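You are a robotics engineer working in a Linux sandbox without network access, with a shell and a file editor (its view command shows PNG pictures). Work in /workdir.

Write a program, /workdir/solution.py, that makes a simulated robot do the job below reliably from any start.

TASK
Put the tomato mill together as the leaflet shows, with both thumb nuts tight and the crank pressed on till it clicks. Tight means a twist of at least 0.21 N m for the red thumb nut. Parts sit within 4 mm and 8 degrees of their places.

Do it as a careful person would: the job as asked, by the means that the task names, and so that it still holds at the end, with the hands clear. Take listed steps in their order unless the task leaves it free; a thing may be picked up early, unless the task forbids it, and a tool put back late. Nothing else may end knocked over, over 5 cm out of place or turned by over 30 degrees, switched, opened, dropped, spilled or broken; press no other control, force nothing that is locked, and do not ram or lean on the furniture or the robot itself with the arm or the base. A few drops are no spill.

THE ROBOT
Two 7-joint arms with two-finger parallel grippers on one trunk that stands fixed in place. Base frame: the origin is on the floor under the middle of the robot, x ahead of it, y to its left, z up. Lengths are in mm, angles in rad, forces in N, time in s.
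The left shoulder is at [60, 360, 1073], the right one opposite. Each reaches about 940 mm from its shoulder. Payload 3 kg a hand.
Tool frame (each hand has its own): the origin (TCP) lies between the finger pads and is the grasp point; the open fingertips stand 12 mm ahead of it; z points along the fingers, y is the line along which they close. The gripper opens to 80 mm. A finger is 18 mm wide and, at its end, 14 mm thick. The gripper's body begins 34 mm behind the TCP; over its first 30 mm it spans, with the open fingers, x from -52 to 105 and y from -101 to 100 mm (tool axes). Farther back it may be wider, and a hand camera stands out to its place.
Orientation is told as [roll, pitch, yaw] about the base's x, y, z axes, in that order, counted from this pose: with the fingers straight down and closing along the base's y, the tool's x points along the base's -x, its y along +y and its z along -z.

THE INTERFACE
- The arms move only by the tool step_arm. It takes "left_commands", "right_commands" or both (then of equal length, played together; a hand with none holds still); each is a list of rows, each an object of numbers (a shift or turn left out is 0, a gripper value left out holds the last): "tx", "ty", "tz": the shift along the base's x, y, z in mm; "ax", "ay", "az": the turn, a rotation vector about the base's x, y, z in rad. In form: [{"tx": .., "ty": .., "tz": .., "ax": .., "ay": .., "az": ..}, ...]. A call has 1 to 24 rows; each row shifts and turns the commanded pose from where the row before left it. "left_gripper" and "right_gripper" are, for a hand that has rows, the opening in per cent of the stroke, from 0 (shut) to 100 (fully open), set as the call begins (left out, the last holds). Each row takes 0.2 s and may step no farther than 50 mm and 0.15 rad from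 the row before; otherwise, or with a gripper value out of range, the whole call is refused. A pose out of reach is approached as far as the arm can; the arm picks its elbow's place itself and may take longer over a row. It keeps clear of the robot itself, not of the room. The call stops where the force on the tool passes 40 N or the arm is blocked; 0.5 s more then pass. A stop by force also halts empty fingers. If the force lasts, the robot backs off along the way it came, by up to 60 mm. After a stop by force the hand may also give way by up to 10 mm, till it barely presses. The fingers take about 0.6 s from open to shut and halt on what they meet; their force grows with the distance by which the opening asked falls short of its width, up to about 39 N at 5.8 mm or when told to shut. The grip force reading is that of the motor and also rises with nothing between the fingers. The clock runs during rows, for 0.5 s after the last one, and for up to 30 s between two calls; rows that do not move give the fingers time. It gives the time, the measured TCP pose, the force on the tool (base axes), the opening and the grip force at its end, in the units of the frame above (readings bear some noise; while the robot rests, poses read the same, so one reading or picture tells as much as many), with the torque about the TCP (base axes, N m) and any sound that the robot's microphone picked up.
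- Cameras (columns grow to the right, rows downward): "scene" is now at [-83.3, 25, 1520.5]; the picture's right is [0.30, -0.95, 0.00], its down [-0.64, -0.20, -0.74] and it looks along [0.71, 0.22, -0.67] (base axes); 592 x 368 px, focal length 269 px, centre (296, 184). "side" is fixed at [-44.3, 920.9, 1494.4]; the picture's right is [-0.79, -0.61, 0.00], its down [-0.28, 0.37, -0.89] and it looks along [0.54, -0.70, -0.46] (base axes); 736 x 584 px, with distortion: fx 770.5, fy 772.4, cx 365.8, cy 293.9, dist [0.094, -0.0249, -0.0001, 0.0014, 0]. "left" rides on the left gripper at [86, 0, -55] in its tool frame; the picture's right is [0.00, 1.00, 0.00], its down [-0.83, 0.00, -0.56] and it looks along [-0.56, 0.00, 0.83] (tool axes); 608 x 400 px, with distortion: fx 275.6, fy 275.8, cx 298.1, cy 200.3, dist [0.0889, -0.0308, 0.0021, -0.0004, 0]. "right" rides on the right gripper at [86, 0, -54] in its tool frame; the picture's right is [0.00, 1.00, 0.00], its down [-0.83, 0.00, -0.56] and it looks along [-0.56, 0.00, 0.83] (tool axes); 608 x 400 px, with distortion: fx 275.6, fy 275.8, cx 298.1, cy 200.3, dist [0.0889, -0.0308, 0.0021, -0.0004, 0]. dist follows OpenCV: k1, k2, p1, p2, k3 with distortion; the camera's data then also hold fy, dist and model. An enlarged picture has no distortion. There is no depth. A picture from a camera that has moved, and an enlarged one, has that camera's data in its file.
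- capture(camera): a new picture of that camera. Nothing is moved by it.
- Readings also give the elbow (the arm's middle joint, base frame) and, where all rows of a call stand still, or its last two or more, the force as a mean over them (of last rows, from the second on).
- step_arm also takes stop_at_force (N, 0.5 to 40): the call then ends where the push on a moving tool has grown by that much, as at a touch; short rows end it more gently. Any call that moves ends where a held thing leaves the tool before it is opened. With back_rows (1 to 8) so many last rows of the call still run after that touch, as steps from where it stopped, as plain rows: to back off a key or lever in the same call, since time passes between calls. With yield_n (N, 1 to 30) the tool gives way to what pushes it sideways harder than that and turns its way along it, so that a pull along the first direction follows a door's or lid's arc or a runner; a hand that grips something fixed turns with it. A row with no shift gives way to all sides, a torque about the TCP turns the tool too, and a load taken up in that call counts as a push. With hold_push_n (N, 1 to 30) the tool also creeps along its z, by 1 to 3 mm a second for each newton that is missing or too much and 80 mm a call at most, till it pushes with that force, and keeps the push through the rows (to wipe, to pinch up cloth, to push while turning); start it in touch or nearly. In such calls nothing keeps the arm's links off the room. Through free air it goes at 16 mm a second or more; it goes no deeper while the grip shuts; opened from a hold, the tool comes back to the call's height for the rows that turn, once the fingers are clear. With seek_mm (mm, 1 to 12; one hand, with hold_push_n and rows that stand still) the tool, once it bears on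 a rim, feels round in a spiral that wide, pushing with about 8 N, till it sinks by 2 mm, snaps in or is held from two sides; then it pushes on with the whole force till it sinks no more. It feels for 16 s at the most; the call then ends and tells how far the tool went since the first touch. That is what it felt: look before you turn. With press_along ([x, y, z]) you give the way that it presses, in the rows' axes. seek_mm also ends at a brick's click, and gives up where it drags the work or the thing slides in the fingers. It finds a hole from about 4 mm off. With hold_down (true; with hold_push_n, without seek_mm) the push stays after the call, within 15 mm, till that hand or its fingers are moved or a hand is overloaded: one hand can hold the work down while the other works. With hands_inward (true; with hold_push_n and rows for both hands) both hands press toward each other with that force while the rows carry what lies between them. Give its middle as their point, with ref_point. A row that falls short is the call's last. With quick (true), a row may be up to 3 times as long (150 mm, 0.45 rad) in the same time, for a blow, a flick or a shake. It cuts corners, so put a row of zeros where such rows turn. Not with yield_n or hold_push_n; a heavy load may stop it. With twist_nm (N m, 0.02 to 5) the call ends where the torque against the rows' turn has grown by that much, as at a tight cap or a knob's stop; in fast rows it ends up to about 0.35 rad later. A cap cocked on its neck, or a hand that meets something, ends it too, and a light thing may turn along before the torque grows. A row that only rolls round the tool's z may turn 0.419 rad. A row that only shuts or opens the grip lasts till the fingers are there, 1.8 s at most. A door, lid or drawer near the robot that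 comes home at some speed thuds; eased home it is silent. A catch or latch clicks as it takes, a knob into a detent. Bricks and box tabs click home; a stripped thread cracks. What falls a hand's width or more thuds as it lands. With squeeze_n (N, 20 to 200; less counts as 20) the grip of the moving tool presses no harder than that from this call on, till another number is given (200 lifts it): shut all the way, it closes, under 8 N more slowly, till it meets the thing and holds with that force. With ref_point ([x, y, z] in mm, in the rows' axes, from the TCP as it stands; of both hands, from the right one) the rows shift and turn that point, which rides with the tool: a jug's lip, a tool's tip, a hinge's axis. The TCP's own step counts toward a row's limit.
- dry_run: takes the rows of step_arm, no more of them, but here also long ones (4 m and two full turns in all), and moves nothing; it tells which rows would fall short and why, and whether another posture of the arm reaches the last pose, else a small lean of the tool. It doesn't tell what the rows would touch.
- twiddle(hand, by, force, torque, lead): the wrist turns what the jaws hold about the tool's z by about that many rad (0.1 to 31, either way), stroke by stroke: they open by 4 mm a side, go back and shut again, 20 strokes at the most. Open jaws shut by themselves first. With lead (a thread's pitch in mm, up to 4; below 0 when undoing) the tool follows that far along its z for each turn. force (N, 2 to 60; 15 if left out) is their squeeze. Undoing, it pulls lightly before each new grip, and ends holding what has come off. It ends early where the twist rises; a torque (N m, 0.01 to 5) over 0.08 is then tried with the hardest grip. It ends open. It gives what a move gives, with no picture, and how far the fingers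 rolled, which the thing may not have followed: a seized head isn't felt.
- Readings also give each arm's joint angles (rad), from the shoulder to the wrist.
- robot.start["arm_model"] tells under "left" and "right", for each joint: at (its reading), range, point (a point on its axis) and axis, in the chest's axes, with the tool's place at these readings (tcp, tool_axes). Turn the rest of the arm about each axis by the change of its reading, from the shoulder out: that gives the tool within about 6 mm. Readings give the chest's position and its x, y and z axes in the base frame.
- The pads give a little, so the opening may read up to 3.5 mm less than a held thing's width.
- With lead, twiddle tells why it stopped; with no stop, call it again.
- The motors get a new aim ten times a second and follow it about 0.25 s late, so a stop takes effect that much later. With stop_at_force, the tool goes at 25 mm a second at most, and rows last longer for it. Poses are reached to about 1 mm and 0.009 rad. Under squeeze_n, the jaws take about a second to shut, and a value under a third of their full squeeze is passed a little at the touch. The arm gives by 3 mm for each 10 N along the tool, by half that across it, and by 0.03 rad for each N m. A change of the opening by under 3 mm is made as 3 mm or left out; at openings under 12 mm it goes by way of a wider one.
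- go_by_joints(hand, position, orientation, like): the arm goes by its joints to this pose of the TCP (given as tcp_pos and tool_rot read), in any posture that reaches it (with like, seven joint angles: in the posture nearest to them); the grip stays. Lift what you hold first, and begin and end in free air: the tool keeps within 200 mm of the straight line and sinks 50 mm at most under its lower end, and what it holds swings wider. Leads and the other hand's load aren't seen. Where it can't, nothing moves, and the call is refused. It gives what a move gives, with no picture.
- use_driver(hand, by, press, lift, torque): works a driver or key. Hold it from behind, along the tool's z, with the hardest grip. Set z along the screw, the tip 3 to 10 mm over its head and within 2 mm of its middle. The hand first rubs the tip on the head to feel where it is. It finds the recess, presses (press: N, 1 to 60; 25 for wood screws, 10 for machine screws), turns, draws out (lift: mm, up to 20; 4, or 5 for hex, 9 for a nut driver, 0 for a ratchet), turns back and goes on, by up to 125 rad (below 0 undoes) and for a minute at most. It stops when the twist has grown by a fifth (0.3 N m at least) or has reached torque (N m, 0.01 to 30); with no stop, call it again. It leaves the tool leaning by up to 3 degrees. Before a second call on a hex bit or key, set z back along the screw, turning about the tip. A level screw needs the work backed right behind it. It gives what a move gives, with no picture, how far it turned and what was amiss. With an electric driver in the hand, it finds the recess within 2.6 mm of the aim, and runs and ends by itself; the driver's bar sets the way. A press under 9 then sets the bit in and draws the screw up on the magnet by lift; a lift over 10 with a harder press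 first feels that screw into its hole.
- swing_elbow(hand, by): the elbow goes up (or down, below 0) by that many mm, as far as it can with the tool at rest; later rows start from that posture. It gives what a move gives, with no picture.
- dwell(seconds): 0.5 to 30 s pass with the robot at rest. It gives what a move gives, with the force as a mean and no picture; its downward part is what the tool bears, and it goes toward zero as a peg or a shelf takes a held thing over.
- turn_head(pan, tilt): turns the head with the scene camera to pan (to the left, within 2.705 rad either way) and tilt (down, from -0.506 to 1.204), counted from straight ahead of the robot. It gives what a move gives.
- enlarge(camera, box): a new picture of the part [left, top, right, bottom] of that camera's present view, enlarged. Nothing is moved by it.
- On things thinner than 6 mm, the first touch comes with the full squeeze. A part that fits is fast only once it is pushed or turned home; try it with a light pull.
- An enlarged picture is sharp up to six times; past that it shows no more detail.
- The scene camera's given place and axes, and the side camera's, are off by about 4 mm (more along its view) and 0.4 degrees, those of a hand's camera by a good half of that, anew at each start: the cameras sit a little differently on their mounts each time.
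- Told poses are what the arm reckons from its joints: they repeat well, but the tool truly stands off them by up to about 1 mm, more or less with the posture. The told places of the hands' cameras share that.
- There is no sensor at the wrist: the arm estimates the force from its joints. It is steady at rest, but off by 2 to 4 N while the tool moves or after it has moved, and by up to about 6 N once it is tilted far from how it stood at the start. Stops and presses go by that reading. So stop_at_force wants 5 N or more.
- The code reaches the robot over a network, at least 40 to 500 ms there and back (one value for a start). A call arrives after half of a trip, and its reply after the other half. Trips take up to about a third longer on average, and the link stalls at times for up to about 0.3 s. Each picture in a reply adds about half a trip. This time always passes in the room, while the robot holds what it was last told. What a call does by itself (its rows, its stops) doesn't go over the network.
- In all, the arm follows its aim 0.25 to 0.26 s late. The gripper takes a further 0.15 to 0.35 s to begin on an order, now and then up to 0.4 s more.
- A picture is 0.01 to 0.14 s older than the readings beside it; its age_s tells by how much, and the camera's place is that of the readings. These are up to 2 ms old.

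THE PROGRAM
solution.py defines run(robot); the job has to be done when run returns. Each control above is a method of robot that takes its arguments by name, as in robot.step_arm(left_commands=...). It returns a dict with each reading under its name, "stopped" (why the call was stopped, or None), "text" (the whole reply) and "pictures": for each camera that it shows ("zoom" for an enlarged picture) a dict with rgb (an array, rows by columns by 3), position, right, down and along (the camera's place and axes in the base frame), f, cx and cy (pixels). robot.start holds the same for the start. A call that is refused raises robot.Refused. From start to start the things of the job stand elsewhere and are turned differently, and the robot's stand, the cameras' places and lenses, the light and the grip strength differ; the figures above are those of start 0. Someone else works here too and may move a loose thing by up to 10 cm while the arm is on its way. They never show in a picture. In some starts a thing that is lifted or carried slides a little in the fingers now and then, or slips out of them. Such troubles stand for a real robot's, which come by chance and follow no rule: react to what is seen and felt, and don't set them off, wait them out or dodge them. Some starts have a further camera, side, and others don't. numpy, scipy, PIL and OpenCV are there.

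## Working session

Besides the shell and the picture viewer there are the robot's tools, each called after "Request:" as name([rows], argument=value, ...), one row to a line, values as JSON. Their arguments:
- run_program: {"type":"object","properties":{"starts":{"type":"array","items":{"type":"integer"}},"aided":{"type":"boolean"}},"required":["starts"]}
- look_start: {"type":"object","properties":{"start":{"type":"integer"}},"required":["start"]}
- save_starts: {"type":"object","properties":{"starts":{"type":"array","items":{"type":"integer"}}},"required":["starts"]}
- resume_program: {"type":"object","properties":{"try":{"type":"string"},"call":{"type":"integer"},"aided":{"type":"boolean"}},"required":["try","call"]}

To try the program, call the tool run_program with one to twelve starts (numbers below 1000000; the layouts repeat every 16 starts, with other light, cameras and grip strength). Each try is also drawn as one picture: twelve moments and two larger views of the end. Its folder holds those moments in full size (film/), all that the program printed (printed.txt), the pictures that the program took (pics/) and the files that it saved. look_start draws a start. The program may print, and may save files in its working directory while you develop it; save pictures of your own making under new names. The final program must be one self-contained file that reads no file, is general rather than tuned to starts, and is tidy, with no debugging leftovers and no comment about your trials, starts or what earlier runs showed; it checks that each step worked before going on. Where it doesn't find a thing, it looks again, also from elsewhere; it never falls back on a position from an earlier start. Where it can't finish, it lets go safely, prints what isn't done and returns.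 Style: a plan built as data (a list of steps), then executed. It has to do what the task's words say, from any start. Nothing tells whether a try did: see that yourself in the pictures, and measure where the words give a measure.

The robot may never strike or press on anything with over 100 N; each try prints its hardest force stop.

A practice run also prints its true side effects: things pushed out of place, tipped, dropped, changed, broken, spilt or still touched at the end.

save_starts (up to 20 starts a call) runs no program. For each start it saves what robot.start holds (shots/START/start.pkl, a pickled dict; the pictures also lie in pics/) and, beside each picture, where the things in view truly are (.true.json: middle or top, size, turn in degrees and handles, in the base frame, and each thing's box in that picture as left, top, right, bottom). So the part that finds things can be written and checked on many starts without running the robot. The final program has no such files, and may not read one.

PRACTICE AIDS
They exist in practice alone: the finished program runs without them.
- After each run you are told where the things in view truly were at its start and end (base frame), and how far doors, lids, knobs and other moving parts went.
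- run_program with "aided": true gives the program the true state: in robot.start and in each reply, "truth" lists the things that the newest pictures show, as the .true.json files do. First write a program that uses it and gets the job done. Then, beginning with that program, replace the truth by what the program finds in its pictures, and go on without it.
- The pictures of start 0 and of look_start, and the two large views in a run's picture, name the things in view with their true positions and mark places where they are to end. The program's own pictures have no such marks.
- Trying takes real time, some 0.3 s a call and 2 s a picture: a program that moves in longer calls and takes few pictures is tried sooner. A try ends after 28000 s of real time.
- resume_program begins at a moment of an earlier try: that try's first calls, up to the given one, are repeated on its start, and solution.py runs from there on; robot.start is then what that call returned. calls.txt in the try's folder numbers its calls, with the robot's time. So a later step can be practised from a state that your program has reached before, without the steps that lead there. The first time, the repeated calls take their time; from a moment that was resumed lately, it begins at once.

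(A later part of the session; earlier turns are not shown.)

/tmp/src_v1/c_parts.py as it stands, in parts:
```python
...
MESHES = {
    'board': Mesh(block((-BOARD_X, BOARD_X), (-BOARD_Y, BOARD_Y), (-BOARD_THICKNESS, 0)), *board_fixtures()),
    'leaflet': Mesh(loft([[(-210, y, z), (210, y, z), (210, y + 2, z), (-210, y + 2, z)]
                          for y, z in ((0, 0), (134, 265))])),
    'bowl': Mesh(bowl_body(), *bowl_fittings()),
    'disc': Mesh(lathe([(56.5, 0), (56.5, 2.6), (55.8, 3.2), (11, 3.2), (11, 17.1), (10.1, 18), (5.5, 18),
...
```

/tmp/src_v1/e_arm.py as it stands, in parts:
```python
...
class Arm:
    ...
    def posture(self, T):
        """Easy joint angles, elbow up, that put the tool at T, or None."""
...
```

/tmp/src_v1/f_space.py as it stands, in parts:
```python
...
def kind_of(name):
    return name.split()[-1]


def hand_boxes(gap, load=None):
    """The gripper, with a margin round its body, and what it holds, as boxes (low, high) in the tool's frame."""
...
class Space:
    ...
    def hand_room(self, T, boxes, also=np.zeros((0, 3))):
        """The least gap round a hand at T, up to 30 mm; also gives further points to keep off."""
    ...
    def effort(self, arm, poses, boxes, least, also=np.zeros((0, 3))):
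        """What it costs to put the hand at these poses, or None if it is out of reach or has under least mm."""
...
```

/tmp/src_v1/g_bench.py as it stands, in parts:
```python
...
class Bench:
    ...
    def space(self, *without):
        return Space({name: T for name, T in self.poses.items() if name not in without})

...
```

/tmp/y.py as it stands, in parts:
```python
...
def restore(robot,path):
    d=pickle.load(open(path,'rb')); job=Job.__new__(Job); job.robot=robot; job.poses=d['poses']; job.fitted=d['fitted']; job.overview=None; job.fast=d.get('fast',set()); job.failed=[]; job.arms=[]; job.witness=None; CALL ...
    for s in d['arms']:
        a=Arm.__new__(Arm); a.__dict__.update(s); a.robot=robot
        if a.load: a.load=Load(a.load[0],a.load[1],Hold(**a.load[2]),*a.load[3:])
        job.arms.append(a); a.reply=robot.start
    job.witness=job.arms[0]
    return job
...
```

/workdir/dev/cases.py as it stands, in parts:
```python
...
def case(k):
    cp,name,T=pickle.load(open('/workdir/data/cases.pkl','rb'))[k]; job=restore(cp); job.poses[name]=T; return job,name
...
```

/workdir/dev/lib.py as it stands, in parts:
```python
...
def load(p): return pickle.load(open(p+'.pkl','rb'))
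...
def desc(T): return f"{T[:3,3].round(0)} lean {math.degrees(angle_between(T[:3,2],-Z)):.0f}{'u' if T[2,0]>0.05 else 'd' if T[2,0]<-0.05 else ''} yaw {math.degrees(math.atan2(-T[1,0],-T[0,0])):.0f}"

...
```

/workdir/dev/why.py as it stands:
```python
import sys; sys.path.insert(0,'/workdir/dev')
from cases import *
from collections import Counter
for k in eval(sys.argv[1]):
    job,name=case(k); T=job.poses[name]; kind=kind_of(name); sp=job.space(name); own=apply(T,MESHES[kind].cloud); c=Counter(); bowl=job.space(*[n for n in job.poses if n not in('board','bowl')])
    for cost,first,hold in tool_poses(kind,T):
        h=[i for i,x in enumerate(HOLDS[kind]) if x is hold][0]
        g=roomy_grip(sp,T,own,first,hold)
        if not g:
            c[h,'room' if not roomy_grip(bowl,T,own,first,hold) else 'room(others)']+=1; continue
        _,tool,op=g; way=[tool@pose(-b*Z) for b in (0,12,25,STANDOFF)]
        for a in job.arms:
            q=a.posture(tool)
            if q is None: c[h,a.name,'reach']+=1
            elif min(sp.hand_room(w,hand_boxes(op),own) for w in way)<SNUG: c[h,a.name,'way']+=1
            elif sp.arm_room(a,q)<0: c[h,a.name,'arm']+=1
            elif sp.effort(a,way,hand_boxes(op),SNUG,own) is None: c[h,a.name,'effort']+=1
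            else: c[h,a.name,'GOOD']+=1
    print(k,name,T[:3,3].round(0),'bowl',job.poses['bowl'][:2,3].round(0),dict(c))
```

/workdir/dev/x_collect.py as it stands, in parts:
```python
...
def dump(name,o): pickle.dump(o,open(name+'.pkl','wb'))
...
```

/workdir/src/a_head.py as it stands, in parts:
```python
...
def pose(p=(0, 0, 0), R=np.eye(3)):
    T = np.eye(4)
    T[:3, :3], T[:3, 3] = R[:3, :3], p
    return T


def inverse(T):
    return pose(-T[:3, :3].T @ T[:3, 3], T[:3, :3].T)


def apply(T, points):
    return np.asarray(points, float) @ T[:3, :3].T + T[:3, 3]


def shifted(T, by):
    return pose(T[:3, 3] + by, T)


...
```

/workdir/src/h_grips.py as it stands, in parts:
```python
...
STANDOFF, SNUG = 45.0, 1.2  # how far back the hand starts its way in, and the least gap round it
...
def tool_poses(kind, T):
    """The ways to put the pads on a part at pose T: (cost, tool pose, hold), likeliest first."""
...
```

```bash
cd /workdir && cat src/d_vision.py
```

```text
# ---------------------------------------------------------------- pictures

SURE, CERTAIN = 0.36, 0.62  # the share of a thing's outline that the pictures have to bear out


def told_camera(picture):
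    u, _, v = np.linalg.svd(np.array([picture[k] for k in ('right', 'down', 'along')], float).T)
    return pose(picture['position'], u @ v)


class View:
    """An enlarged picture with its pinhole camera and the edge and colour maps drawn from it."""

    def __init__(self, picture, tool, mount, hand):
        self.tool, self.camera = tool, tool @ mount
        self.hand, self.hidden_by, self.masked = hand, hand, hand
        self.focal = float(picture['f'])
        self.centre = np.array([picture['cx'], picture['cy']], float) - 0.5
        self.rgb = np.ascontiguousarray(picture['rgb'], np.uint8)
        self.size = np.array(self.rgb.shape[1::-1])
        self.maps = {}

    @property
    def eye(self):
        return self.camera[:3, 3]

    def project(self, points):
        local = apply(inverse(self.camera), points)
        depth = np.maximum(local[..., 2], 1.0)
        return local[..., :2] / depth[..., None] * self.focal + self.centre, depth

    def inside(self, pixels, margin=3):
        return np.all((pixels >= margin) & (pixels < self.size - 1 - margin), axis=-1)

    def tones(self):
        """Brightness on a square-root scale, and redness."""
        if 'tones' not in self.maps:
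            rgb = self.rgb.astype(np.float32)
            r, g, b = cv2.split(cv2.GaussianBlur(rgb, (0, 0), 0.8))
            redness = (r - (g + b) / 2) / (r + g + b + 25)
            self.maps['tones'] = np.sqrt(rgb.mean(2) + 10), redness - np.median(redness).clip(-0.05, 0.05)
        return self.maps['tones']

    def slopes(self, blur):
        """Edge vectors, in units of the picture's own grain."""
        if blur not in self.maps:
            best = None
            for tone, least in zip(self.tones(), (0.02, 0.004)):
                smooth = cv2.GaussianBlur(tone, (0, 0), blur)
                g = cv2.merge([cv2.Scharr(smooth, -1, 1, 0), cv2.Scharr(smooth, -1, 0, 1)]) / 32
                size = cv2.magnitude(g[..., 0].copy(), g[..., 1].copy())
                grain = max(1.6 * float(np.percentile(size[::3, ::3], 35)), least / blur)
                g, size = g / grain, size / grain
                best = (g, size) if best is None else (np.where((size > best[1])[..., None], g, best[0]), None)
            self.maps[blur] = best[0]
        return self.maps[blur]

    def looks(self, paint, scale):
        """Where the picture shows that kind of surface, at scale pixels to the mm."""
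        redness = self.tones()[1]
        if paint == RIBBED:
            busy = np.linalg.norm(self.slopes(1.0), axis=2) > 3
            return (redness < 0.15) & (cv2.blur(busy.astype(np.float32), (round(4 * scale) + 1,) * 2) > 0.4)
        return redness > 0.08 if paint == RED else redness < 0.15

    def clues(self, within, place):
        """A stack of maps that leave known things out: edges nearby for eight directions, then red."""
        slack = max(1, round(within * self.focal / np.linalg.norm(place - self.eye)))
        known = np.zeros(self.rgb.shape[:2], np.uint8)
        for mesh, T in self.masked:
            pixels, depth = self.project(apply(T, mesh.verts))
            for corners in np.rint(pixels[mesh.faces[depth[mesh.faces].min(1) > 5]]).astype(np.int32):
                cv2.fillConvexPoly(known, corners, 1)
        free = 1 - cv2.dilate(known, np.ones((5, 5), np.uint8))
        free[[0, -1]] = free[:, [0, -1]] = 0
        g = self.slopes(1.0 if slack < 5 else 2.0)
        power = (g * g).sum(2) + 1e-6
        disc = cv2.getStructuringElement(cv2.MORPH_ELLIPSE, (2 * slack + 1,) * 2)
        layers = []
        for a in np.arange(8) * math.pi / 8:
            share = np.square(g[..., 0] * math.cos(a) + g[..., 1] * math.sin(a)) / power
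            near = cv2.dilate(free * power / (power + 16) * np.square(np.square(share)), disc)
            near = cv2.blur(near, (slack | 1,) * 2)
            layers.append(near - 0.8 * cv2.blur(near, (10 * slack + 11,) * 2))
        layers.append(((self.tones()[1] - 0.07) / 0.1).clip(0, 1))
        return (np.stack(layers) * free).astype(np.float32)

    def covered(self, points, things, slack=0.6):
        """Which of the points lie behind one of the (mesh, pose) things."""
        pixels, depth = self.project(points)
        hidden = np.zeros(len(points), bool)
        if not len(points):
            return hidden
        low, high = pixels.min(0), pixels.max(0)
        for mesh, T in things:
            eye = apply(inverse(T), self.eye)
            front = np.einsum('ij,ij->i', mesh.normals, eye - mesh.middles) > 0
            uv, z = self.project(apply(T, mesh.verts))
            tri = mesh.faces[front]
            lo, hi = uv[tri].min(1), uv[tri].max(1)
            near = np.all((hi >= low) & (lo <= high), 1) & (z[tri].min(1) > 5)
            tri, lo, hi = tri[near], lo[near], hi[near]
            i, k = np.nonzero((pixels[:, :1] >= lo[:, 0]) & (pixels[:, :1] <= hi[:, 0])
                              & (pixels[:, 1:] >= lo[:, 1]) & (pixels[:, 1:] <= hi[:, 1]))
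            d = uv[tri[k]] - pixels[i, None]
            e, f = np.roll(d, -1, 1), np.roll(d, -2, 1)
            share = e[..., 0] * f[..., 1] - e[..., 1] * f[..., 0]
            share /= np.minimum(share.sum(1, keepdims=True), -1e-9)
            nearness = (share / z[tri[k]]).sum(1)
            hidden[i[(share.min(1) > 0) & (nearness * (depth[i] - slack) > 1)]] = True
        return hidden

    def outline(self, mesh, T, count):
        """The visible edge points of a mesh at pose T: places, pixels, pixel normals, weights."""
        points, runs, contour = mesh.outline(apply(inverse(T), self.eye), count)
        points, runs = apply(T, points), runs @ T[:3, :3].T
        pixels = self.project(points)[0]
        along = unit(self.project(points + 0.1 * runs)[0] - pixels)
        keep = self.inside(pixels)
        keep[keep] = ~self.covered(points[keep], [(mesh, T)] + self.hidden_by)
        normals = np.c_[-along[:, 1], along[:, 0]]
        return points[keep], pixels[keep], normals[keep], np.where(contour, 1.0, 0.5)[keep]

    def patches(self, mesh, T, count, others=()):
        """Points on the visible faces of a mesh at pose T, and their paint."""
        points, faces = mesh.surface(count)
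        facing = np.einsum('ij,ij->i', mesh.normals[faces], unit(apply(inverse(T), self.eye) - points)) > 0.3
        points, paints = apply(T, points[facing]), mesh.paint[faces[facing]]
        seen = ~self.covered(points, [(mesh, T), *others])
        return points[seen], paints[seen]

    def probes(self, mesh, T):
        """Where to read the clues for a mesh at pose T: points, the layer for each, and weights."""
        points, runs, contour = mesh.outline(apply(inverse(T), self.eye), 120)
        points, runs = apply(T, points), runs @ T[:3, :3].T
        seen = ~self.covered(points, [(mesh, T)])
        along = (self.project(points + 0.1 * runs)[0] - self.project(points)[0])[seen]
        layers = np.rint(np.arctan2(along[:, 0], -along[:, 1]) * 8 / math.pi).astype(int) % 8
        weights = np.where(contour, 1.0, 0.6)[seen]
        patches, paints = self.patches(mesh, T, 40)
        red = paints == RED
        colours = np.where(red, 0.4 / max(red.sum(), 1), -0.4 / max((~red).sum(), 4))
        return (np.r_[points[seen], patches], np.r_[layers, np.full(len(red), 8)],
                np.r_[weights / weights.sum(), colours])

    def read(self, clues, points, layers, shifts):
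        """The clues under these points, for each shift of them all."""
        lens = np.array([[self.focal, 0, self.centre[0] + 0.5], [0, self.focal, self.centre[1] + 0.5], [0, 0, 1]])
        to_pixels = self.camera[:3, :3] @ lens.T
        a, b = ((points - self.eye) @ to_pixels).T.astype('f4'), (shifts @ to_pixels).T.astype('f4')
        near = 1 / np.maximum(a[2] + b[2][:, None], 1)
        u, v = (((a[k] + b[k][:, None]) * near).clip(0, self.size[k] - 1).astype(np.int32) for k in (0, 1))
        return clues.take((layers * self.size[1] + v) * self.size[0] + u)

    def edge_strength(self, pixels, normals, offsets, blur):
        """For each point, how much of an edge lies across its normal at each offset (0 to 1)."""
        at = (pixels[:, None] + offsets[None, :, None] * normals[:, None]).astype(np.float32)
        g = cv2.remap(self.slopes(blur), at, None, cv2.INTER_LINEAR)
        across = np.abs(np.einsum('ijk,ik->ij', g, normals))
        size = np.linalg.norm(g, axis=2) + 1e-6
        ridge = ndimage.maximum_filter1d(across, 2 * int(round(1.5 * blur / (offsets[1] - offsets[0]))) + 1, axis=1)
        return across ** 2 / (across ** 2 + 9) * (across / size) ** 8 * (across / (ridge + 1e-6)) ** 4


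def scan(mesh, turns, spots, views, slack):
    """Try a mesh resting on each spot in each turn; gives (score, pose) for the best tries, best first."""
    centre = spots.mean(0)
    stacks = [v.clues(slack, centre) for v in views]
    found = []
    for R in turns:
        lift = max(-(mesh.verts @ R[2]).min(), 0.0)
        T = pose(centre - flat(R @ mesh.middle) + lift * Z, R)
        probes = [v.probes(mesh, T) for v in views]
        shifts = spots - centre
        for stride, keep in ((7, max(50, len(spots) // 25)), (1, 12)):
            scores = sum(v.read(stack, points[::stride], layers[::stride], shifts) @ weights[::stride]
                         for v, stack, (points, layers, weights) in zip(views, stacks, probes)) / len(views)
            best = np.argsort(-scores)[:keep]
            shifts, scores = shifts[best], scores[best]
        found += [(float(score), shifted(T, shift)) for score, shift in zip(scores, shifts)]
    return sorted(found, key=lambda hit: -hit[0])


def distinct(hits, mesh, apart, count, angle=math.pi):
    """The best of the hits that lie apart from each other, in place or in lean."""
    kept = []
    for score, T in hits:
        if len(kept) < count and all(np.linalg.norm(apply(T, mesh.middle) - apply(K, mesh.middle)) > apart
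                                     or angle_between(T[:3, 2], K[:3, 2]) > angle for _, K in kept):
            kept.append((score, T))
    return kept


def grid(centre, half, pitch, heights=(0,)):
    xs, ys = (np.arange(-h, h + 0.1, pitch) for h in np.broadcast_to(half, 2))
    return centre + np.stack(np.meshgrid(xs, ys, heights), -1).reshape(-1, 3)


def nudged(T, step, about):
    """Pose T turned by step[3:] about a point and shifted by step[:3]."""
    R = turn(step[3:])
    return pose(about + step[:3] + R @ (T[:3, 3] - about), R @ T[:3, :3])


def edge_terms(view, mesh, T, about, reach, count):
    """Edge profiles across the outline, and how a nudge of the pose moves each point along them."""
    points, pixels, normals, weights = view.outline(mesh, T, count)
    if len(points) < 5:
        return None
    pull = np.stack([np.einsum('ij,ij->i', view.project(points + 0.1 * d)[0] - pixels, normals) * 10
                     for d in (X, Y, Z)], 1)
    span = max(3.0, reach * np.linalg.norm(pull, axis=1).mean())
    blur = 1.0 if span < 14 else 2.0
    offsets = np.linspace(-span, span, 2 * int(min(span / 0.5 / blur, 40)) + 1)
    return dict(jac=np.c_[pull, np.cross(points - about, pull)], offsets=offsets, weights=weights, blur=blur,
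                strength=view.edge_strength(pixels, normals, offsets, blur))


def settle(terms, stiffness, rest, step, widths):
    """Slide the outline onto the nearest strong edges, looking ever more narrowly."""
    for width in widths:
        A, b = stiffness.copy(), stiffness @ rest
        for t in terms:
            sigma = max(width * t['offsets'][-1], 0.9 * t['blur'])
            miss = t['offsets'] - (t['jac'] @ step)[:, None]
            vote = t['strength'] * np.exp(-0.5 * (miss / sigma) ** 2)
            total = vote.sum(1)
            trust = t['weights'] * total / (total + 0.4 / (t['offsets'][1] - t['offsets'][0])) / (2 * sigma) ** 2
            A += t['jac'].T @ (t['jac'] * trust[:, None])
            b += t['jac'].T @ (trust * (vote @ t['offsets']) / (total + 1e-9))
        step = np.linalg.solve(A, b)
    return step


def support(terms, steps, slack=1.0):
    """The share of the outline that lies on edges after each of these nudges."""
    got, total = np.zeros(len(steps)), 1e-9
    for t in terms:
        pitch, n = t['offsets'][1] - t['offsets'][0], len(t['offsets'])
        wide = ndimage.maximum_filter1d(t['strength'], 2 * int(round(slack / pitch)) + 1, axis=1)
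        k = np.rint(t['jac'] @ steps.T / pitch).astype(int) + n // 2
        got += t['weights'] @ (np.take_along_axis(wide, k.clip(0, n - 1), 1) * ((k >= 0) & (k < n)))
        total += t['weights'].sum()
    return got / total


def fit(mesh, T, views, shift=(3, 3, 3), tilt=(0.05, 0.05, 0.05), axes=np.eye(3), about=None, count=500):
    """Fit a mesh to one or two views, from pose T with the given doubt along and about these axes.

    Two lines of sight may miss each other a little. Gives the pose and the share of its outline that is borne out."""
    doubt = np.r_[shift, tilt, 0.4].astype(float)
    frame = block_diag(axes[:3, :3], axes[:3, :3], 1)
    stiffness = frame @ np.diag(doubt ** -2) @ frame.T
    pivot = mesh.middle if about is None else np.asarray(about, float)
    between = unit(np.cross(apply(T, pivot) - views[0].eye, views[-1].eye - views[0].eye))
    start, skew, random = T, 0.0, np.random.default_rng(0)
    reach = min(2 * max(shift) + max(tilt) * mesh.radius, 14.0)
    for stage, share in enumerate((1.0, 0.45, 0.2, 0.0)):
        centre, terms = apply(T, pivot), []
        for view, side in zip(views, (between, -between)):
            t = edge_terms(view, mesh, shifted(T, skew * side), centre, reach * share, count)
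            terms += [{**t, 'jac': np.c_[t['jac'], t['jac'][:, :3] @ side]}] if t else []
        if not terms:
            return T, 0.0
        if not share:
            break
        rest = np.r_[apply(start, pivot) - centre, rotvec(start[:3, :3] @ T[:3, :3].T), -skew]
        nudges = np.zeros((1, 7))
        for spread in (1.0, 0.45, 0.2)[:3 - stage]:
            noise = random.normal(size=(500, 7)) * doubt * spread * share @ frame.T
            nudges = np.r_[nudges, nudges[random.integers(len(nudges), size=500)] + noise]
            slack = max(1.0, 0.12 * spread * terms[0]['offsets'][-1])
            nudges = nudges[np.argsort(-support(terms, nudges, slack))[:5]]
        steps = np.array([settle(terms, stiffness, rest, s, (0.1, 0.06, 0.03, 0.02, 0.0, 0.0))
                          for s in np.r_[nudges[:3], np.zeros((1, 7))]])
        cost = np.einsum('ij,jk,ik->i', steps - rest, stiffness, steps - rest)
        step = steps[np.argmax(support(terms, steps) - 0.002 * cost)]
        T, skew = nudged(T, step[:6], centre), skew + step[6]
    seen = sum(len(t['weights']) for t in terms)
    return T, float(support(terms, np.zeros((1, 7)))[0]) * min(1.0, seen / (0.12 * count))


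def paint_agrees(mesh, T, views):
    """How much of a mesh looks as its paint should, from 0 to 1; as glare may spoil a view, the best one counts."""
    def agreement(view):
        points, paints = view.patches(mesh, T, 200, view.hidden_by)
        pixels, depths = view.project(points)
        shares = [1.0]
        for paint in set(paints):
            u, v = np.rint(pixels[view.inside(pixels) & (paints == paint)]).astype(int).T
            if len(u) > 12:
                shares.append(view.looks(paint, view.focal / depths.mean())[v, u].mean() / (0.7 if paint else 0.9))
        return min(shares)

    return max(map(agreement, views))


def best_spin(kind, T, views):
    """Pose T turned about its own z to where the views show what stands out from the thing's round core."""
    def merit(R):
        total = 0.0
        for view, clues in zip(views, stacks):
            points, layers, weights = view.probes(TRIMMINGS[kind], T @ pose(R=R))
            seen = ~view.covered(points, [(ROUND_CORES[kind], T)])
            total += view.read(clues, points[seen], layers[seen], np.zeros((1, 3)))[0] @ weights[seen]
        return total

    stacks = [view.clues(3.0, T[:3, 3]) for view in views]
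    return T @ pose(R=max(spins(np.eye(3), 120), key=merit))


def refine(kind, T, views, doubt=1.5):
    """Fit a thing from a nearly right pose, and stand it straight if it nearly is; gives the pose and its score."""
    mesh = MESHES[kind]
    swivel = min(0.15, 3 * doubt / mesh.radius)
    lean = 0.01 if kind == 'bar' else swivel
    T, sure = fit(mesh, T, views, (doubt,) * 3, (lean, lean, swivel), about=(0, 0, mesh.middle[2]))
    if kind not in ROUND_CORES and angle_between(T[:3, 2], Z) < min(0.1, 2 / mesh.radius):
        T = nudged(T, np.r_[0, 0, 0, rotvec(swing(T[:3, 2], Z))], apply(T, mesh.middle))
        T, sure = fit(mesh, T, views, (0.7,) * 3, (1e-4, 1e-4, swivel / 3))
    return T, sure * paint_agrees(mesh, T, views)


def identify(kind, guess, views, trust):
    """The pose of a thing that lies anyhow near a guessed pose, from close views, and how sure it is.

    Any other pose has to be surer than the guessed one by trust."""
    mesh = MESHES[kind]
    core = ROUND_CORES.get(kind, mesh)
    under = np.r_[apply(guess, core.middle)[:2], apply(guess, mesh.verts)[:, 2].min()]
    spots = grid(under, 18, 2.4, np.arange(-18, 19, 3))
    hits = distinct(scan(core, WAYS_OF_LYING[kind], spots, views, 1.8), core, 5, 5, 0.25)
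    if core is mesh:
        tries = [refine(kind, T, views) for _, T in hits]
    else:
        T = max((fit(core, T, views, (1.5,) * 3, (0.06,) * 3) for _, T in hits), key=lambda t: t[1])[0]
        tries = [refine(kind, best_spin(kind, T, views), views)]
    expected, best = refine(kind, guess, views), max(tries, key=lambda t: t[1])
    return best if best[1] > expected[1] + trust * (expected[1] > SURE) else expected


def fit_camera(mount, T, views, finger_views):
    """Fit the camera's place on the hand together with the bowl's pose, to views of the bowl and of the fingers."""
    bowl, fingers = MESHES['bowl'], Mesh(*finger_solids(STROKE))
    stiffness = np.diag(np.array([5] * 3 + [0.05] * 3 + [1.5] * 3 + [0.006] * 3, float) ** -2)
    for reach in (4.0, 2.5, 1.5, 0.0):
        terms, centre = [], apply(T, bowl.middle)
        for view in views + finger_views:
            view.camera, on_bowl = view.tool @ mount, view in views
            thing = (bowl, T, centre, reach) if on_bowl else (fingers, view.tool, centre, reach / 8)
            t = edge_terms(view, *thing, 1200 if on_bowl else 500)
            if t:
                pull, R = t['jac'][:, :3], view.tool[:3, :3]
                moment = t['jac'][:, 3:] + np.cross(centre - view.tool[:3, 3], pull)
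                terms.append({**t, 'jac': np.c_[t['jac'] * on_bowl, -pull @ R, -moment @ R]})
        step = settle(terms, stiffness, np.zeros(12), np.zeros(12), (0.4, 0.3, 0.2, 0.15, 0.1, 0.05, 0.0, 0.0, 0.0))
        T, mount = nudged(T, step[:6], centre), nudged(mount, step[6:], np.zeros(3))
    return mount, T
```

```bash
cd /workdir && ls runs | tail -20; ls runs/048_start348 runs/048_start348/film; cat runs/048_start348/printed.txt | head -30; cat /tmp/bad.lst; cat dev/chain.py; cat dev/lib.py
```

```text
044_start111
045_start335
046_start336
046_start337
046_start338
046_start339
046_start340
046_start341
046_start342
046_start343
047_start336
048_start344
048_start345
048_start346
048_start347
048_start348
048_start349
048_start350
048_start351
049_start346
runs/048_start348:
calls.txt
film
film.png
pics
printed.txt
solution.py

runs/048_start348/film:
00_0s.png
01_34s.png
02_79s.png
03_122s.png
04_208s.png
05_293s.png
06_465s.png
07_644s.png
08_807s.png
09_962s.png
10_1253s.png
11_1451s.png
bush: the bush is not where it was
bush: no hand can get at the bush
bush: no hand can get at the bush
bush: no hand can get at the bush
bush: no hand can get at the bush
bush: no hand can get at the bush
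bush: no hand can get at the bush
bush: no hand can get at the bush
bush: no hand can get at the bush
bush: no hand can get at the bush
bush: no hand can get at the bush
bush: no hand can get at the bush
bush: no hand can get at the bush
bush: no hand can get at the bush
bush: no hand can get at the bush
bush: no hand can get at the bush
bush: no hand can get at the bush
bush: no hand can get at the bush
bush: no hand can get at the bush
bush: no hand can get at the bush
Not fitted: bush, first nut, second nut, crank
[0,1,2,4,6,18,21,24,31,32,34,44,45,59,60,64,68,73,75,89,90,97,103,105,107,112,113,118,119,124,127,132,133,139,143,153,154,156,160,161,166,169,170,171,176,178,194,204,222,236,]
import sys; sys.path.insert(0,'/workdir/dev')
from lib import *
def settled(kind,T):
    m=MESHES[kind]; tilt=angle_between(T[:3,2],Z); c=apply(T,m.middle)
    if tilt<0.5 and kind!='rotor': R=swing(T[:3,2],Z)
    elif 1.2<tilt<2.0 and kind in ROLLERS: R=swing(T[:3,2],unit(flat(T[:3,2])))
    else: return T
    T=nudged(T,np.r_[0,0,0,rotvec(R)],c); return shifted(T,Z*(754-apply(T,m.verts)[:,2].min()))
def chain(job,name,quiet=False):
    step=[s for s in PLAN if s.name==name][0]; failed=[]; out=[]
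    for k in range(8):
        t=time.process_time()
        try: m=choose_move(job,step,failed)
        except Setback as e: out.append(str(e)); break
        failed.append(m); T=m.leave@m.load.pose
        out.append(f"{m.arm.name} c{m.cost:.1f} ask {math.degrees(askew(m.load)):.0f} {desc(m.pick)} -> {'FIT' if m.fits else 'relay t%.0f'%math.degrees(angle_between(T[:3,2],Z))} {desc(m.leave)} {time.process_time()-t:.1f}s")
        if m.fits: break
        job.poses[name]=settled(kind_of(name),T)
    return out
if __name__=='__main__':
    for a in sys.argv[1:]:
        job=restore('/workdir/runs/'+a); name=a.split('/')[-1].split('_',2)[2][:-4].replace('_',' ')
        print(a); print('   '+'\n   '.join(chain(job,name)))
import glob,pickle,time,sys,os,json
import numpy as np
np.set_printoptions(precision=2,suppress=True,linewidth=200)
for _f in sorted(glob.glob('/workdir/src/*.py')):
    exec(compile(open(_f).read(),_f,'exec'),globals())
def load(p): return pickle.load(open(p+'.pkl','rb'))
def draw(view,things,count=1200,col=(0,255,0),rot=True,scale=1):
    im=view.rgb.copy()
    if scale!=1: im=cv2.resize(im,None,fx=scale,fy=scale,interpolation=cv2.INTER_CUBIC)
    for m,T in things:
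        _,px,_,w=view.outline(m,T,count)
        for p,ww in zip(px,w):
            q=np.rint((p+0.5)*scale-0.5).astype(int)
            im[q[1],q[0]]=col if ww==1 else (0,200,255)
    return im[::-1,::-1].copy() if rot else im
def sheet(ims,cols=3,path='/tmp/a.png',labels=None):
    h=max(i.shape[0] for i in ims); w=max(i.shape[1] for i in ims)
    W=np.zeros((h*((len(ims)+cols-1)//cols),w*cols,3),np.uint8)
    for k,i in enumerate(ims):
        i=np.ascontiguousarray(i)
        if labels: cv2.putText(i,str(labels[k]),(3,14),0,0.45,(255,255,0),1,cv2.LINE_AA)
        W[h*(k//cols):h*(k//cols)+i.shape[0],w*(k%cols):w*(k%cols)+i.shape[1]]=i
    cv2.imwrite(path,W[:,:,::-1])
def tri(obs):
    """obs: (view,(u,v) in the 180-degree turned picture)"""
    A=np.zeros((3,3));b=np.zeros(3);rs=[]
    for v,p in obs:
        p=v.size-1-np.array(p,float)
        r=unit(v.camera[:3,:3]@np.r_[(p-v.centre)/v.focal,1]); M=np.eye(3)-np.outer(r,r); A+=M;b+=M@v.eye;rs.append((M,v.eye))
    P=np.linalg.solve(A,b); return P,[round(float(np.linalg.norm(M@(P-e))),2) for M,e in rs]
def mkview(d):
    v=View.__new__(View); v.camera=d['camera']; v.focal=d['focal']; v.centre=d['centre']; v.rgb=d['rgb']; v.size=np.array(v.rgb.shape[1::-1]); v.maps={}
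    v.hidden_by=[(Mesh(*finger_solids(80)),d['tool'])] if d.get('tool') is not None else []
    v.hand=v.masked=v.hidden_by; v.tool=d.get('tool')
    return v
def dataset(s):
    d=load(f'/workdir/data/{s}'); return {k:(mkview(v) if k!='truth' else v) for k,v in d.items()}
def tname(t): return t['name'].split()[-1]
def restore(path,robot=None):
    d=pickle.load(open(path,'rb')); job=Job.__new__(Job); job.robot=robot; job.poses=d['poses']; job.fitted=d['fitted']; job.overview=None; job.fast=d.get('fast',set()); job.failed=[]; job.arms=[]; job.witness=None
    for s in d['arms']:
        a=Arm.__new__(Arm); a.__dict__.update(s); a.robot=robot
        if a.load: a.load=Load(a.load[0],a.load[1],Hold(**a.load[2]),*a.load[3:])
        job.arms.append(a)
    return job
def desc(T): return f"{T[:3,3].round(0)} lean {math.degrees(angle_between(T[:3,2],-Z)):.0f}{'u' if T[2,0]>0.05 else 'd' if T[2,0]<-0.05 else ''} yaw {math.degrees(math.atan2(-T[1,0],-T[0,0])):.0f}"

Move.pick=property(lambda m:m.load.pick)
```

View /workdir/runs/048_start348/film.png

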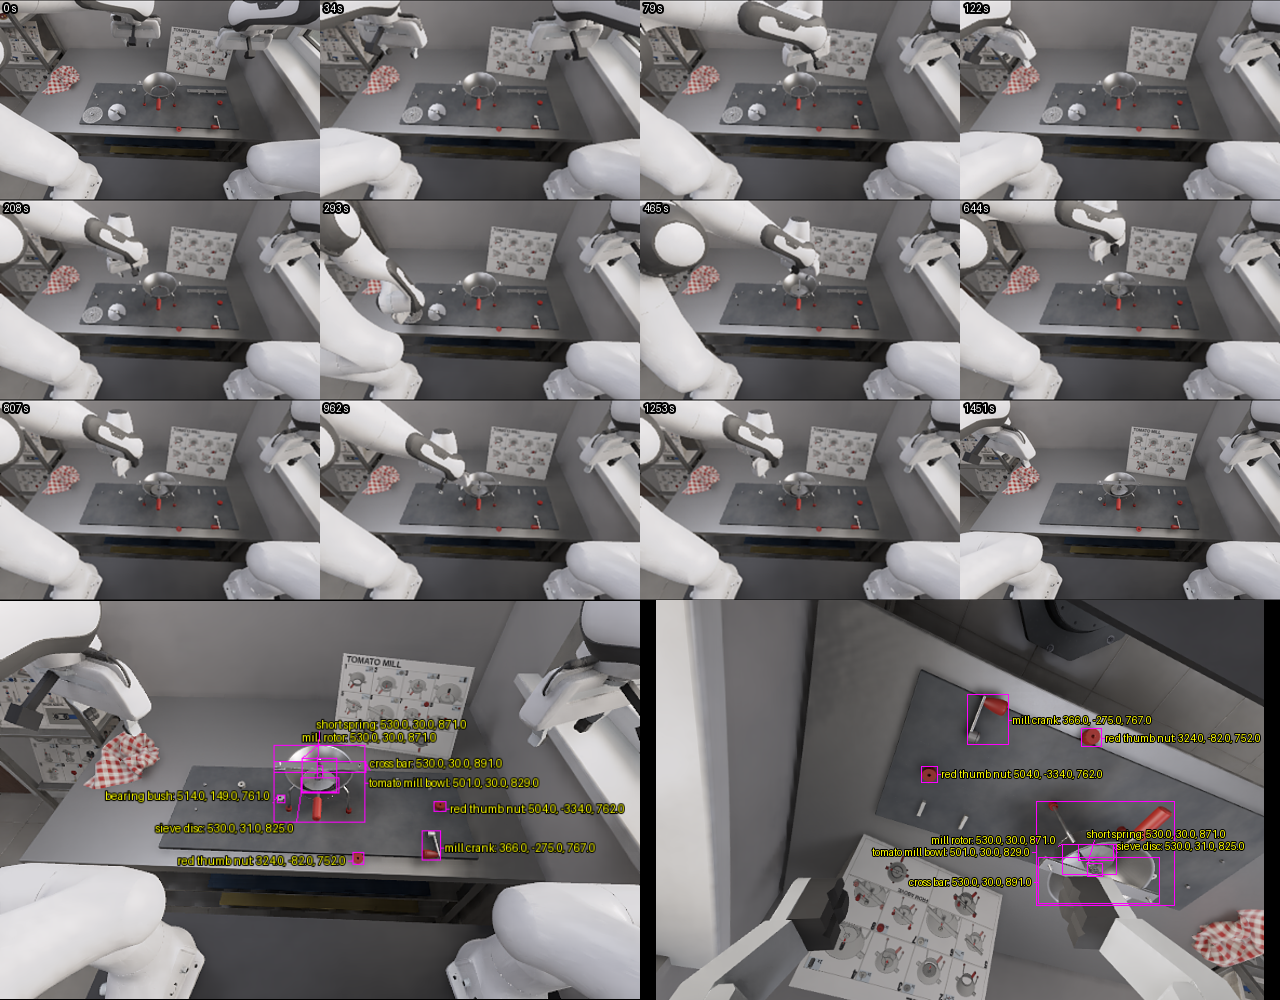

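```bash
cd /workdir && grep -n "" runs/048_start348/calls.txt | sed -n '1,3p'; wc -l runs/048_start348/calls.txt; ls runs/048_start348/pics | tail -60 | tr '\n' ' '; ls runs/033_start28 runs/035_start108 | tr '\n' ' '
```

```text
1:1 2.0 s step_arm
2:2 3.7 s step_arm
3:3 4.8 s dwell
786 runs/048_start348/calls.txt
742_zoom.json 742_zoom.png 745_zoom.json 745_zoom.png 749_zoom.json 749_zoom.png 752_zoom.json 752_zoom.png 756_zoom.json 756_zoom.png 759_zoom.json 759_zoom.png 763_zoom.json 763_zoom.png 766_zoom.json 766_zoom.png 771_zoom.json 771_zoom.png 774_zoom.json 774_zoom.png 778_zoom.json 778_zoom.png 781_zoom.json 781_zoom.png 785_zoom.json 785_zoom.png 788_zoom.json 788_zoom.png 792_zoom.json 792_zoom.png 795_zoom.json 795_zoom.png 800_zoom.json 800_zoom.png 803_zoom.json 803_zoom.png 807_zoom.json 807_zoom.png 810_zoom.json 810_zoom.png 814_zoom.json 814_zoom.png 817_zoom.json 817_zoom.png 821_zoom.json 821_zoom.png 824_zoom.json 824_zoom.png 829_zoom.json 829_zoom.png 832_zoom.json 832_zoom.png 836_zoom.json 836_zoom.png 839_zoom.json 839_zoom.png 843_zoom.json 843_zoom.png 846_zoom.json 846_zoom.png runs/033_start28: all.txt calls.txt cp_174_disc.pkl cp_218_disc.pkl cp_225_rotor.pkl cp_280_rotor.pkl cp_287_spring.pkl cp_340_spring.pkl cp_347_bar.pkl cp_414_bar.pkl cp_422_bush.pkl cp_485_bush.pkl cp_492_first_nut.pkl cp_593_first_nut.pkl cp_599_second_nut.pkl cp_689_second_nut.pkl cp_695_crank.pkl cp_720_crank.pkl cp_780_crank.pkl dw.txt film film.png log.txt o0149_0_id_rotor.jpg o0194_1_confirm.jpg o0207_2_sight_load.jpg o0207_3_sight_load.jpg o0209_4_confirm.jpg o0250_5_mark.jpg o0250_6_mark.jpg o0250_7_mark.jpg o0256_8_confirm.jpg o0269_10_sight_load.jpg o0269_9_sight_load.jpg o0271_11_confirm.jpg o0310_12_mark.jpg o0310_13_mark.jpg o0310_14_mark.jpg o0316_15_confirm.jpg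 o0329_16_sight_load.jpg o0329_17_sight_load.jpg o0331_18_confirm.jpg o0379_19_mark.jpg o0379_20_mark.jpg o0379_21_mark.jpg o0379_22_mark.jpg o0379_23_mark.jpg o0379_24_mark.jpg o0379_25_mark.jpg o0379_26_mark.jpg o0385_27_confirm.jpg o0398_28_sight_load.jpg o0398_29_sight_load.jpg o0400_30_confirm.jpg o0452_31_mark.jpg o0452_32_mark.jpg o0452_33_mark.jpg o0452_34_mark.jpg o0452_35_mark.jpg o0452_36_mark.jpg o0458_37_confirm.jpg o0471_38_sight_load.jpg o0471_39_sight_load.jpg o0473_40_confirm.jpg o0517_41_mark.jpg o0517_42_mark.jpg o0517_43_mark.jpg o0523_44_confirm.jpg o0536_45_sight_load.jpg o0536_46_sight_load.jpg o0538_47_confirm.jpg o0624_48_mark.jpg o0624_49_mark.jpg o0624_50_mark.jpg o0630_51_confirm.jpg o0643_52_sight_load.jpg o0643_53_sight_load.jpg o0645_54_confirm.jpg o0706_55_confirm.jpg o0743_56_mark.jpg o0743_57_mark.jpg o0743_58_mark.jpg o0749_59_confirm.jpg o0762_60_sight_load.jpg o0762_61_sight_load.jpg o0764_62_confirm.jpg pics printed.txt solution.py  runs/035_start108: all.txt calls.txt cp_184_disc.pkl cp_227_disc.pkl cp_240_rotor.pkl cp_295_rotor.pkl cp_308_spring.pkl cp_360_spring.pkl cp_373_bar.pkl cp_440_bar.pkl cp_454_bush.pkl cp_517_bush.pkl cp_530_first_nut.pkl cp_613_first_nut.pkl cp_625_second_nut.pkl cp_712_second_nut.pkl cp_724_crank.pkl cp_749_crank.pkl cp_809_crank.pkl dw.txt film film.png log.txt o0151_0_id_rotor.jpg o0184_1_id_disc.jpg o0203_2_confirm.jpg o0216_3_sight_load.jpg o0216_4_sight_load.jpg o0218_5_confirm.jpg o0240_6_id_rotor.jpg o0265_7_mark.jpg o0265_8_mark.jpg o0265_9_mark.jpg o0271_10_confirm.jpg o0284_11_sight_load.jpg o0284_12_sight_load.jpg o0286_13_confirm.jpg o0308_14_id_spring.jpg o0331_15_mark.jpg o0331_16_mark.jpg o0331_17_mark.jpg o0337_18_confirm.jpg o0350_19_sight_load.jpg o0350_20_sight_load.jpg o0352_21_confirm.jpg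 o0373_22_id_bar.jpg o0405_23_mark.jpg o0405_24_mark.jpg o0405_25_mark.jpg o0405_26_mark.jpg o0405_27_mark.jpg o0405_28_mark.jpg o0405_29_mark.jpg o0405_30_mark.jpg o0411_31_confirm.jpg o0424_32_sight_load.jpg o0424_33_sight_load.jpg o0426_34_confirm.jpg o0454_35_id_bush.jpg o0486_36_mark.jpg o0486_37_mark.jpg o0486_38_mark.jpg o0486_39_mark.jpg o0486_40_mark.jpg o0486_41_mark.jpg o0492_42_confirm.jpg o0501_43_sight_load.jpg o0501_44_sight_load.jpg o0503_45_confirm.jpg o0530_46_id_nut.jpg o0555_47_mark.jpg o0555_48_mark.jpg o0555_49_mark.jpg o0561_50_confirm.jpg o0574_51_sight_load.jpg o0574_52_sight_load.jpg o0576_53_confirm.jpg o0625_54_id_nut.jpg o0650_55_mark.jpg o0650_56_mark.jpg o0650_57_mark.jpg o0656_58_confirm.jpg o0669_59_sight_load.jpg o0669_60_sight_load.jpg o0671_61_confirm.jpg o0724_62_id_crank.jpg o0735_63_confirm.jpg o0772_64_mark.jpg o0772_65_mark.jpg o0772_66_mark.jpg o0778_67_confirm.jpg o0791_68_sight_load.jpg o0791_69_sight_load.jpg o0793_70_confirm.jpg pics printed.txt solution.py 
```

```bash
cd /workdir && cat > /tmp/t1.py <<'E'
import sys; sys.path.insert(0,'/workdir/dev')
from cases import *
L=pickle.load(open('/workdir/data/cases.pkl','rb'))
print(len(L))
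if len(L)==240:
    cp='/workdir/runs/035_start108/cp_454_bush.pkl'
    job=restore(cp); print(job.poses['bowl'].round(2), job.poses['bush'].round(2))
    L.append((cp,'bush',pose((514,149,754))))
    pickle.dump(L,open('/workdir/data/cases.pkl','wb'))
E
python3 /tmp/t1.py; timeout 500 python3 -u dev/why.py "[240,75,154,160,21,64,169,119,204,118,90,153,18,133,32,73]"
```

```text
240
[[  0.     1.    -0.   530.13]
 [ -1.     0.     0.    30.65]
 [  0.     0.     1.   753.61]
 [  0.     0.     0.     1.  ]] [[  1.     0.02  -0.   587.36]
 [ -0.02   1.     0.   198.23]
 [  0.    -0.     1.   755.17]
 [  0.     0.     0.     1.  ]]
240 bush [514. 149. 754.] bowl [530.  31.] {(0, 'room'): 1512}
75 first nut [ 534. -114.  753.] bowl [523.  10.] {(0, 'room'): 1512}
154 first nut [503. -75. 753.] bowl [532.  28.] {(0, 'room'): 1512}
160 second nut [ 724. -112.  754.] bowl [719.  -1.] {(0, 'room'): 1512}
21 second nut [ 687. -125.  754.] bowl [679. -16.] {(0, 'room'): 1512}
64 second nut [ 514. -108.  770.] bowl [522.  11.] {(0, 'room'): 1512}
169 first nut [ 586. -139.  770.] bowl [580. -20.] {(0, 'room'): 1512}
119 spring [576.  97. 754.] bowl [580. -20.] {(0, 'room'): 1512}
204 spring [517. 147. 762.] bowl [530.  30.] {(0, 'room'): 714, (1, 'room'): 42}
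118 bush [685.  79. 765.] bowl [629. -19.] {(0, 'room'): 714, (1, 'room'): 42}
90 bush [783. 121. 768.] bowl [730.  30.] {(0, 'room'): 1510, (0, 'left', 'reach'): 2, (0, 'right', 'reach'): 2}
153 disc [582.  84. 753.] bowl [588. -85.] {(0, 'room'): 504}
18 disc [508. 145. 754.] bowl [523.  18.] {(0, 'room'): 504}
133 disc [617.  26. 753.] bowl [720.   0.] {(0, 'room'): 504}
32 bar [ 515. -103.  753.] bowl [530.  30.] {(0, 'room'): 42, (1, 'room'): 42, (2, 'room'): 42}
73 bar [ 797. -100.  753.] bowl [721.  -3.] {(0, 'room'): 42, (1, 'room'): 41, (1, 'left', 'reach'): 1, (1, 'right', 'way'): 1, (2, 'room'): 42}
```

```bash
cd /workdir && cat > /tmp/t2.py <<'E'
import sys; sys.path.insert(0,'/workdir/dev')
from cases import *
import lib
def boxes_round(gap):
    b=hand_boxes(gap); b=list(b)
    b[5]=np.array(((-52,-28,-270),(52,28,-105)),float)
    b+= [np.array(((-28,-52,-270),(28,52,-105)),float),np.array(((-44,-44,-270),(44,44,-105)),float)]
    return np.array(b)
def test(job,name,slides,hb,lateral=(0,)):
    T=job.poses[name]; kind=kind_of(name); sp=job.space(name); own=apply(T,MESHES[kind].cloud); good=[]
    for cost,first,hold in tool_poses(kind,T):
        line = apply(T @ hold.frame, np.outer(np.arange(*hold.span, 0.5), Z))
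        done=False
        for lat in lateral:
          for s in slides:
            for rise in (0,3,5,8):
                raised=shifted(first@pose((s,lat,0)),rise*Z)
                x,_,z=apply(inverse(raised),line).T
                if ((np.abs(x) < 8) & (z > -6) & (z < 11)).sum() > 8:
                    op=hold.width+8+2*abs(lat)
                    if op<=80 and sp.hand_room(raised,hb(op),own)>=SNUG:
                        way=[raised@pose(-b*Z) for b in (0,12,25,STANDOFF)]
                        for a in job.arms:
                            if a.posture(raised) is not None and sp.effort(a,way,hb(op),SNUG,own) is not None: good.append((a.name,desc(raised),s,lat,rise)); done=True
                if done: break
            if done: break
        if len(good)>5: break
    return good
for k in eval(sys.argv[1]):
    job,name=case(k); t=time.process_time()
    r=[test(job,name,(0,4,-4,8,-8),hand_boxes),test(job,name,(0,),boxes_round),test(job,name,(0,4,-4,8,-8),boxes_round)]
    print(k,name,[len(x) for x in r],r[2][:1],'%.0fs'%(time.process_time()-t))
E
(timeout 560 python3 -u /tmp/t2.py "[240,75,154,160,21,64,169,119]" > /tmp/o1 2>&1 &) ; timeout 560 python3 -u /tmp/t2.py "[204,118,90,153,18,133,32,73]" > /tmp/o2 2>&1; sleep 100; cat /tmp/o1 /tmp/o2
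```

```text
240 bush [0, 0, 0] [] 21s
75 first nut [3, 0, 3] [('right', '[ 536. -117.  775.] lean 30d yaw 120', 4, 0, 8)] 36s
154 first nut [0, 0, 0] [] 38s
160 second nut [0, 0, 0] [] 34s
204 spring [1, 1, 1] [('left', '[483. 160. 770.] lean 25d yaw -20', 0, 0, 8)] 5s
118 bush [0, 0, 0] [] 7s
90 bush [0, 1, 1] [('left', '[783. 121. 770.] lean 25d yaw -120', 0, 0, 3)] 10s
153 disc [0, 0, 0] [] 7s
18 disc [1, 0, 1] [('left', '[503. 150. 775.] lean 30d yaw -45', 8, 0, 3)] 9s
133 disc [0, 0, 0] [] 7s
32 bar [0, 0, 0] [] 1s
73 bar [0, 0, 0] [] 1s
```

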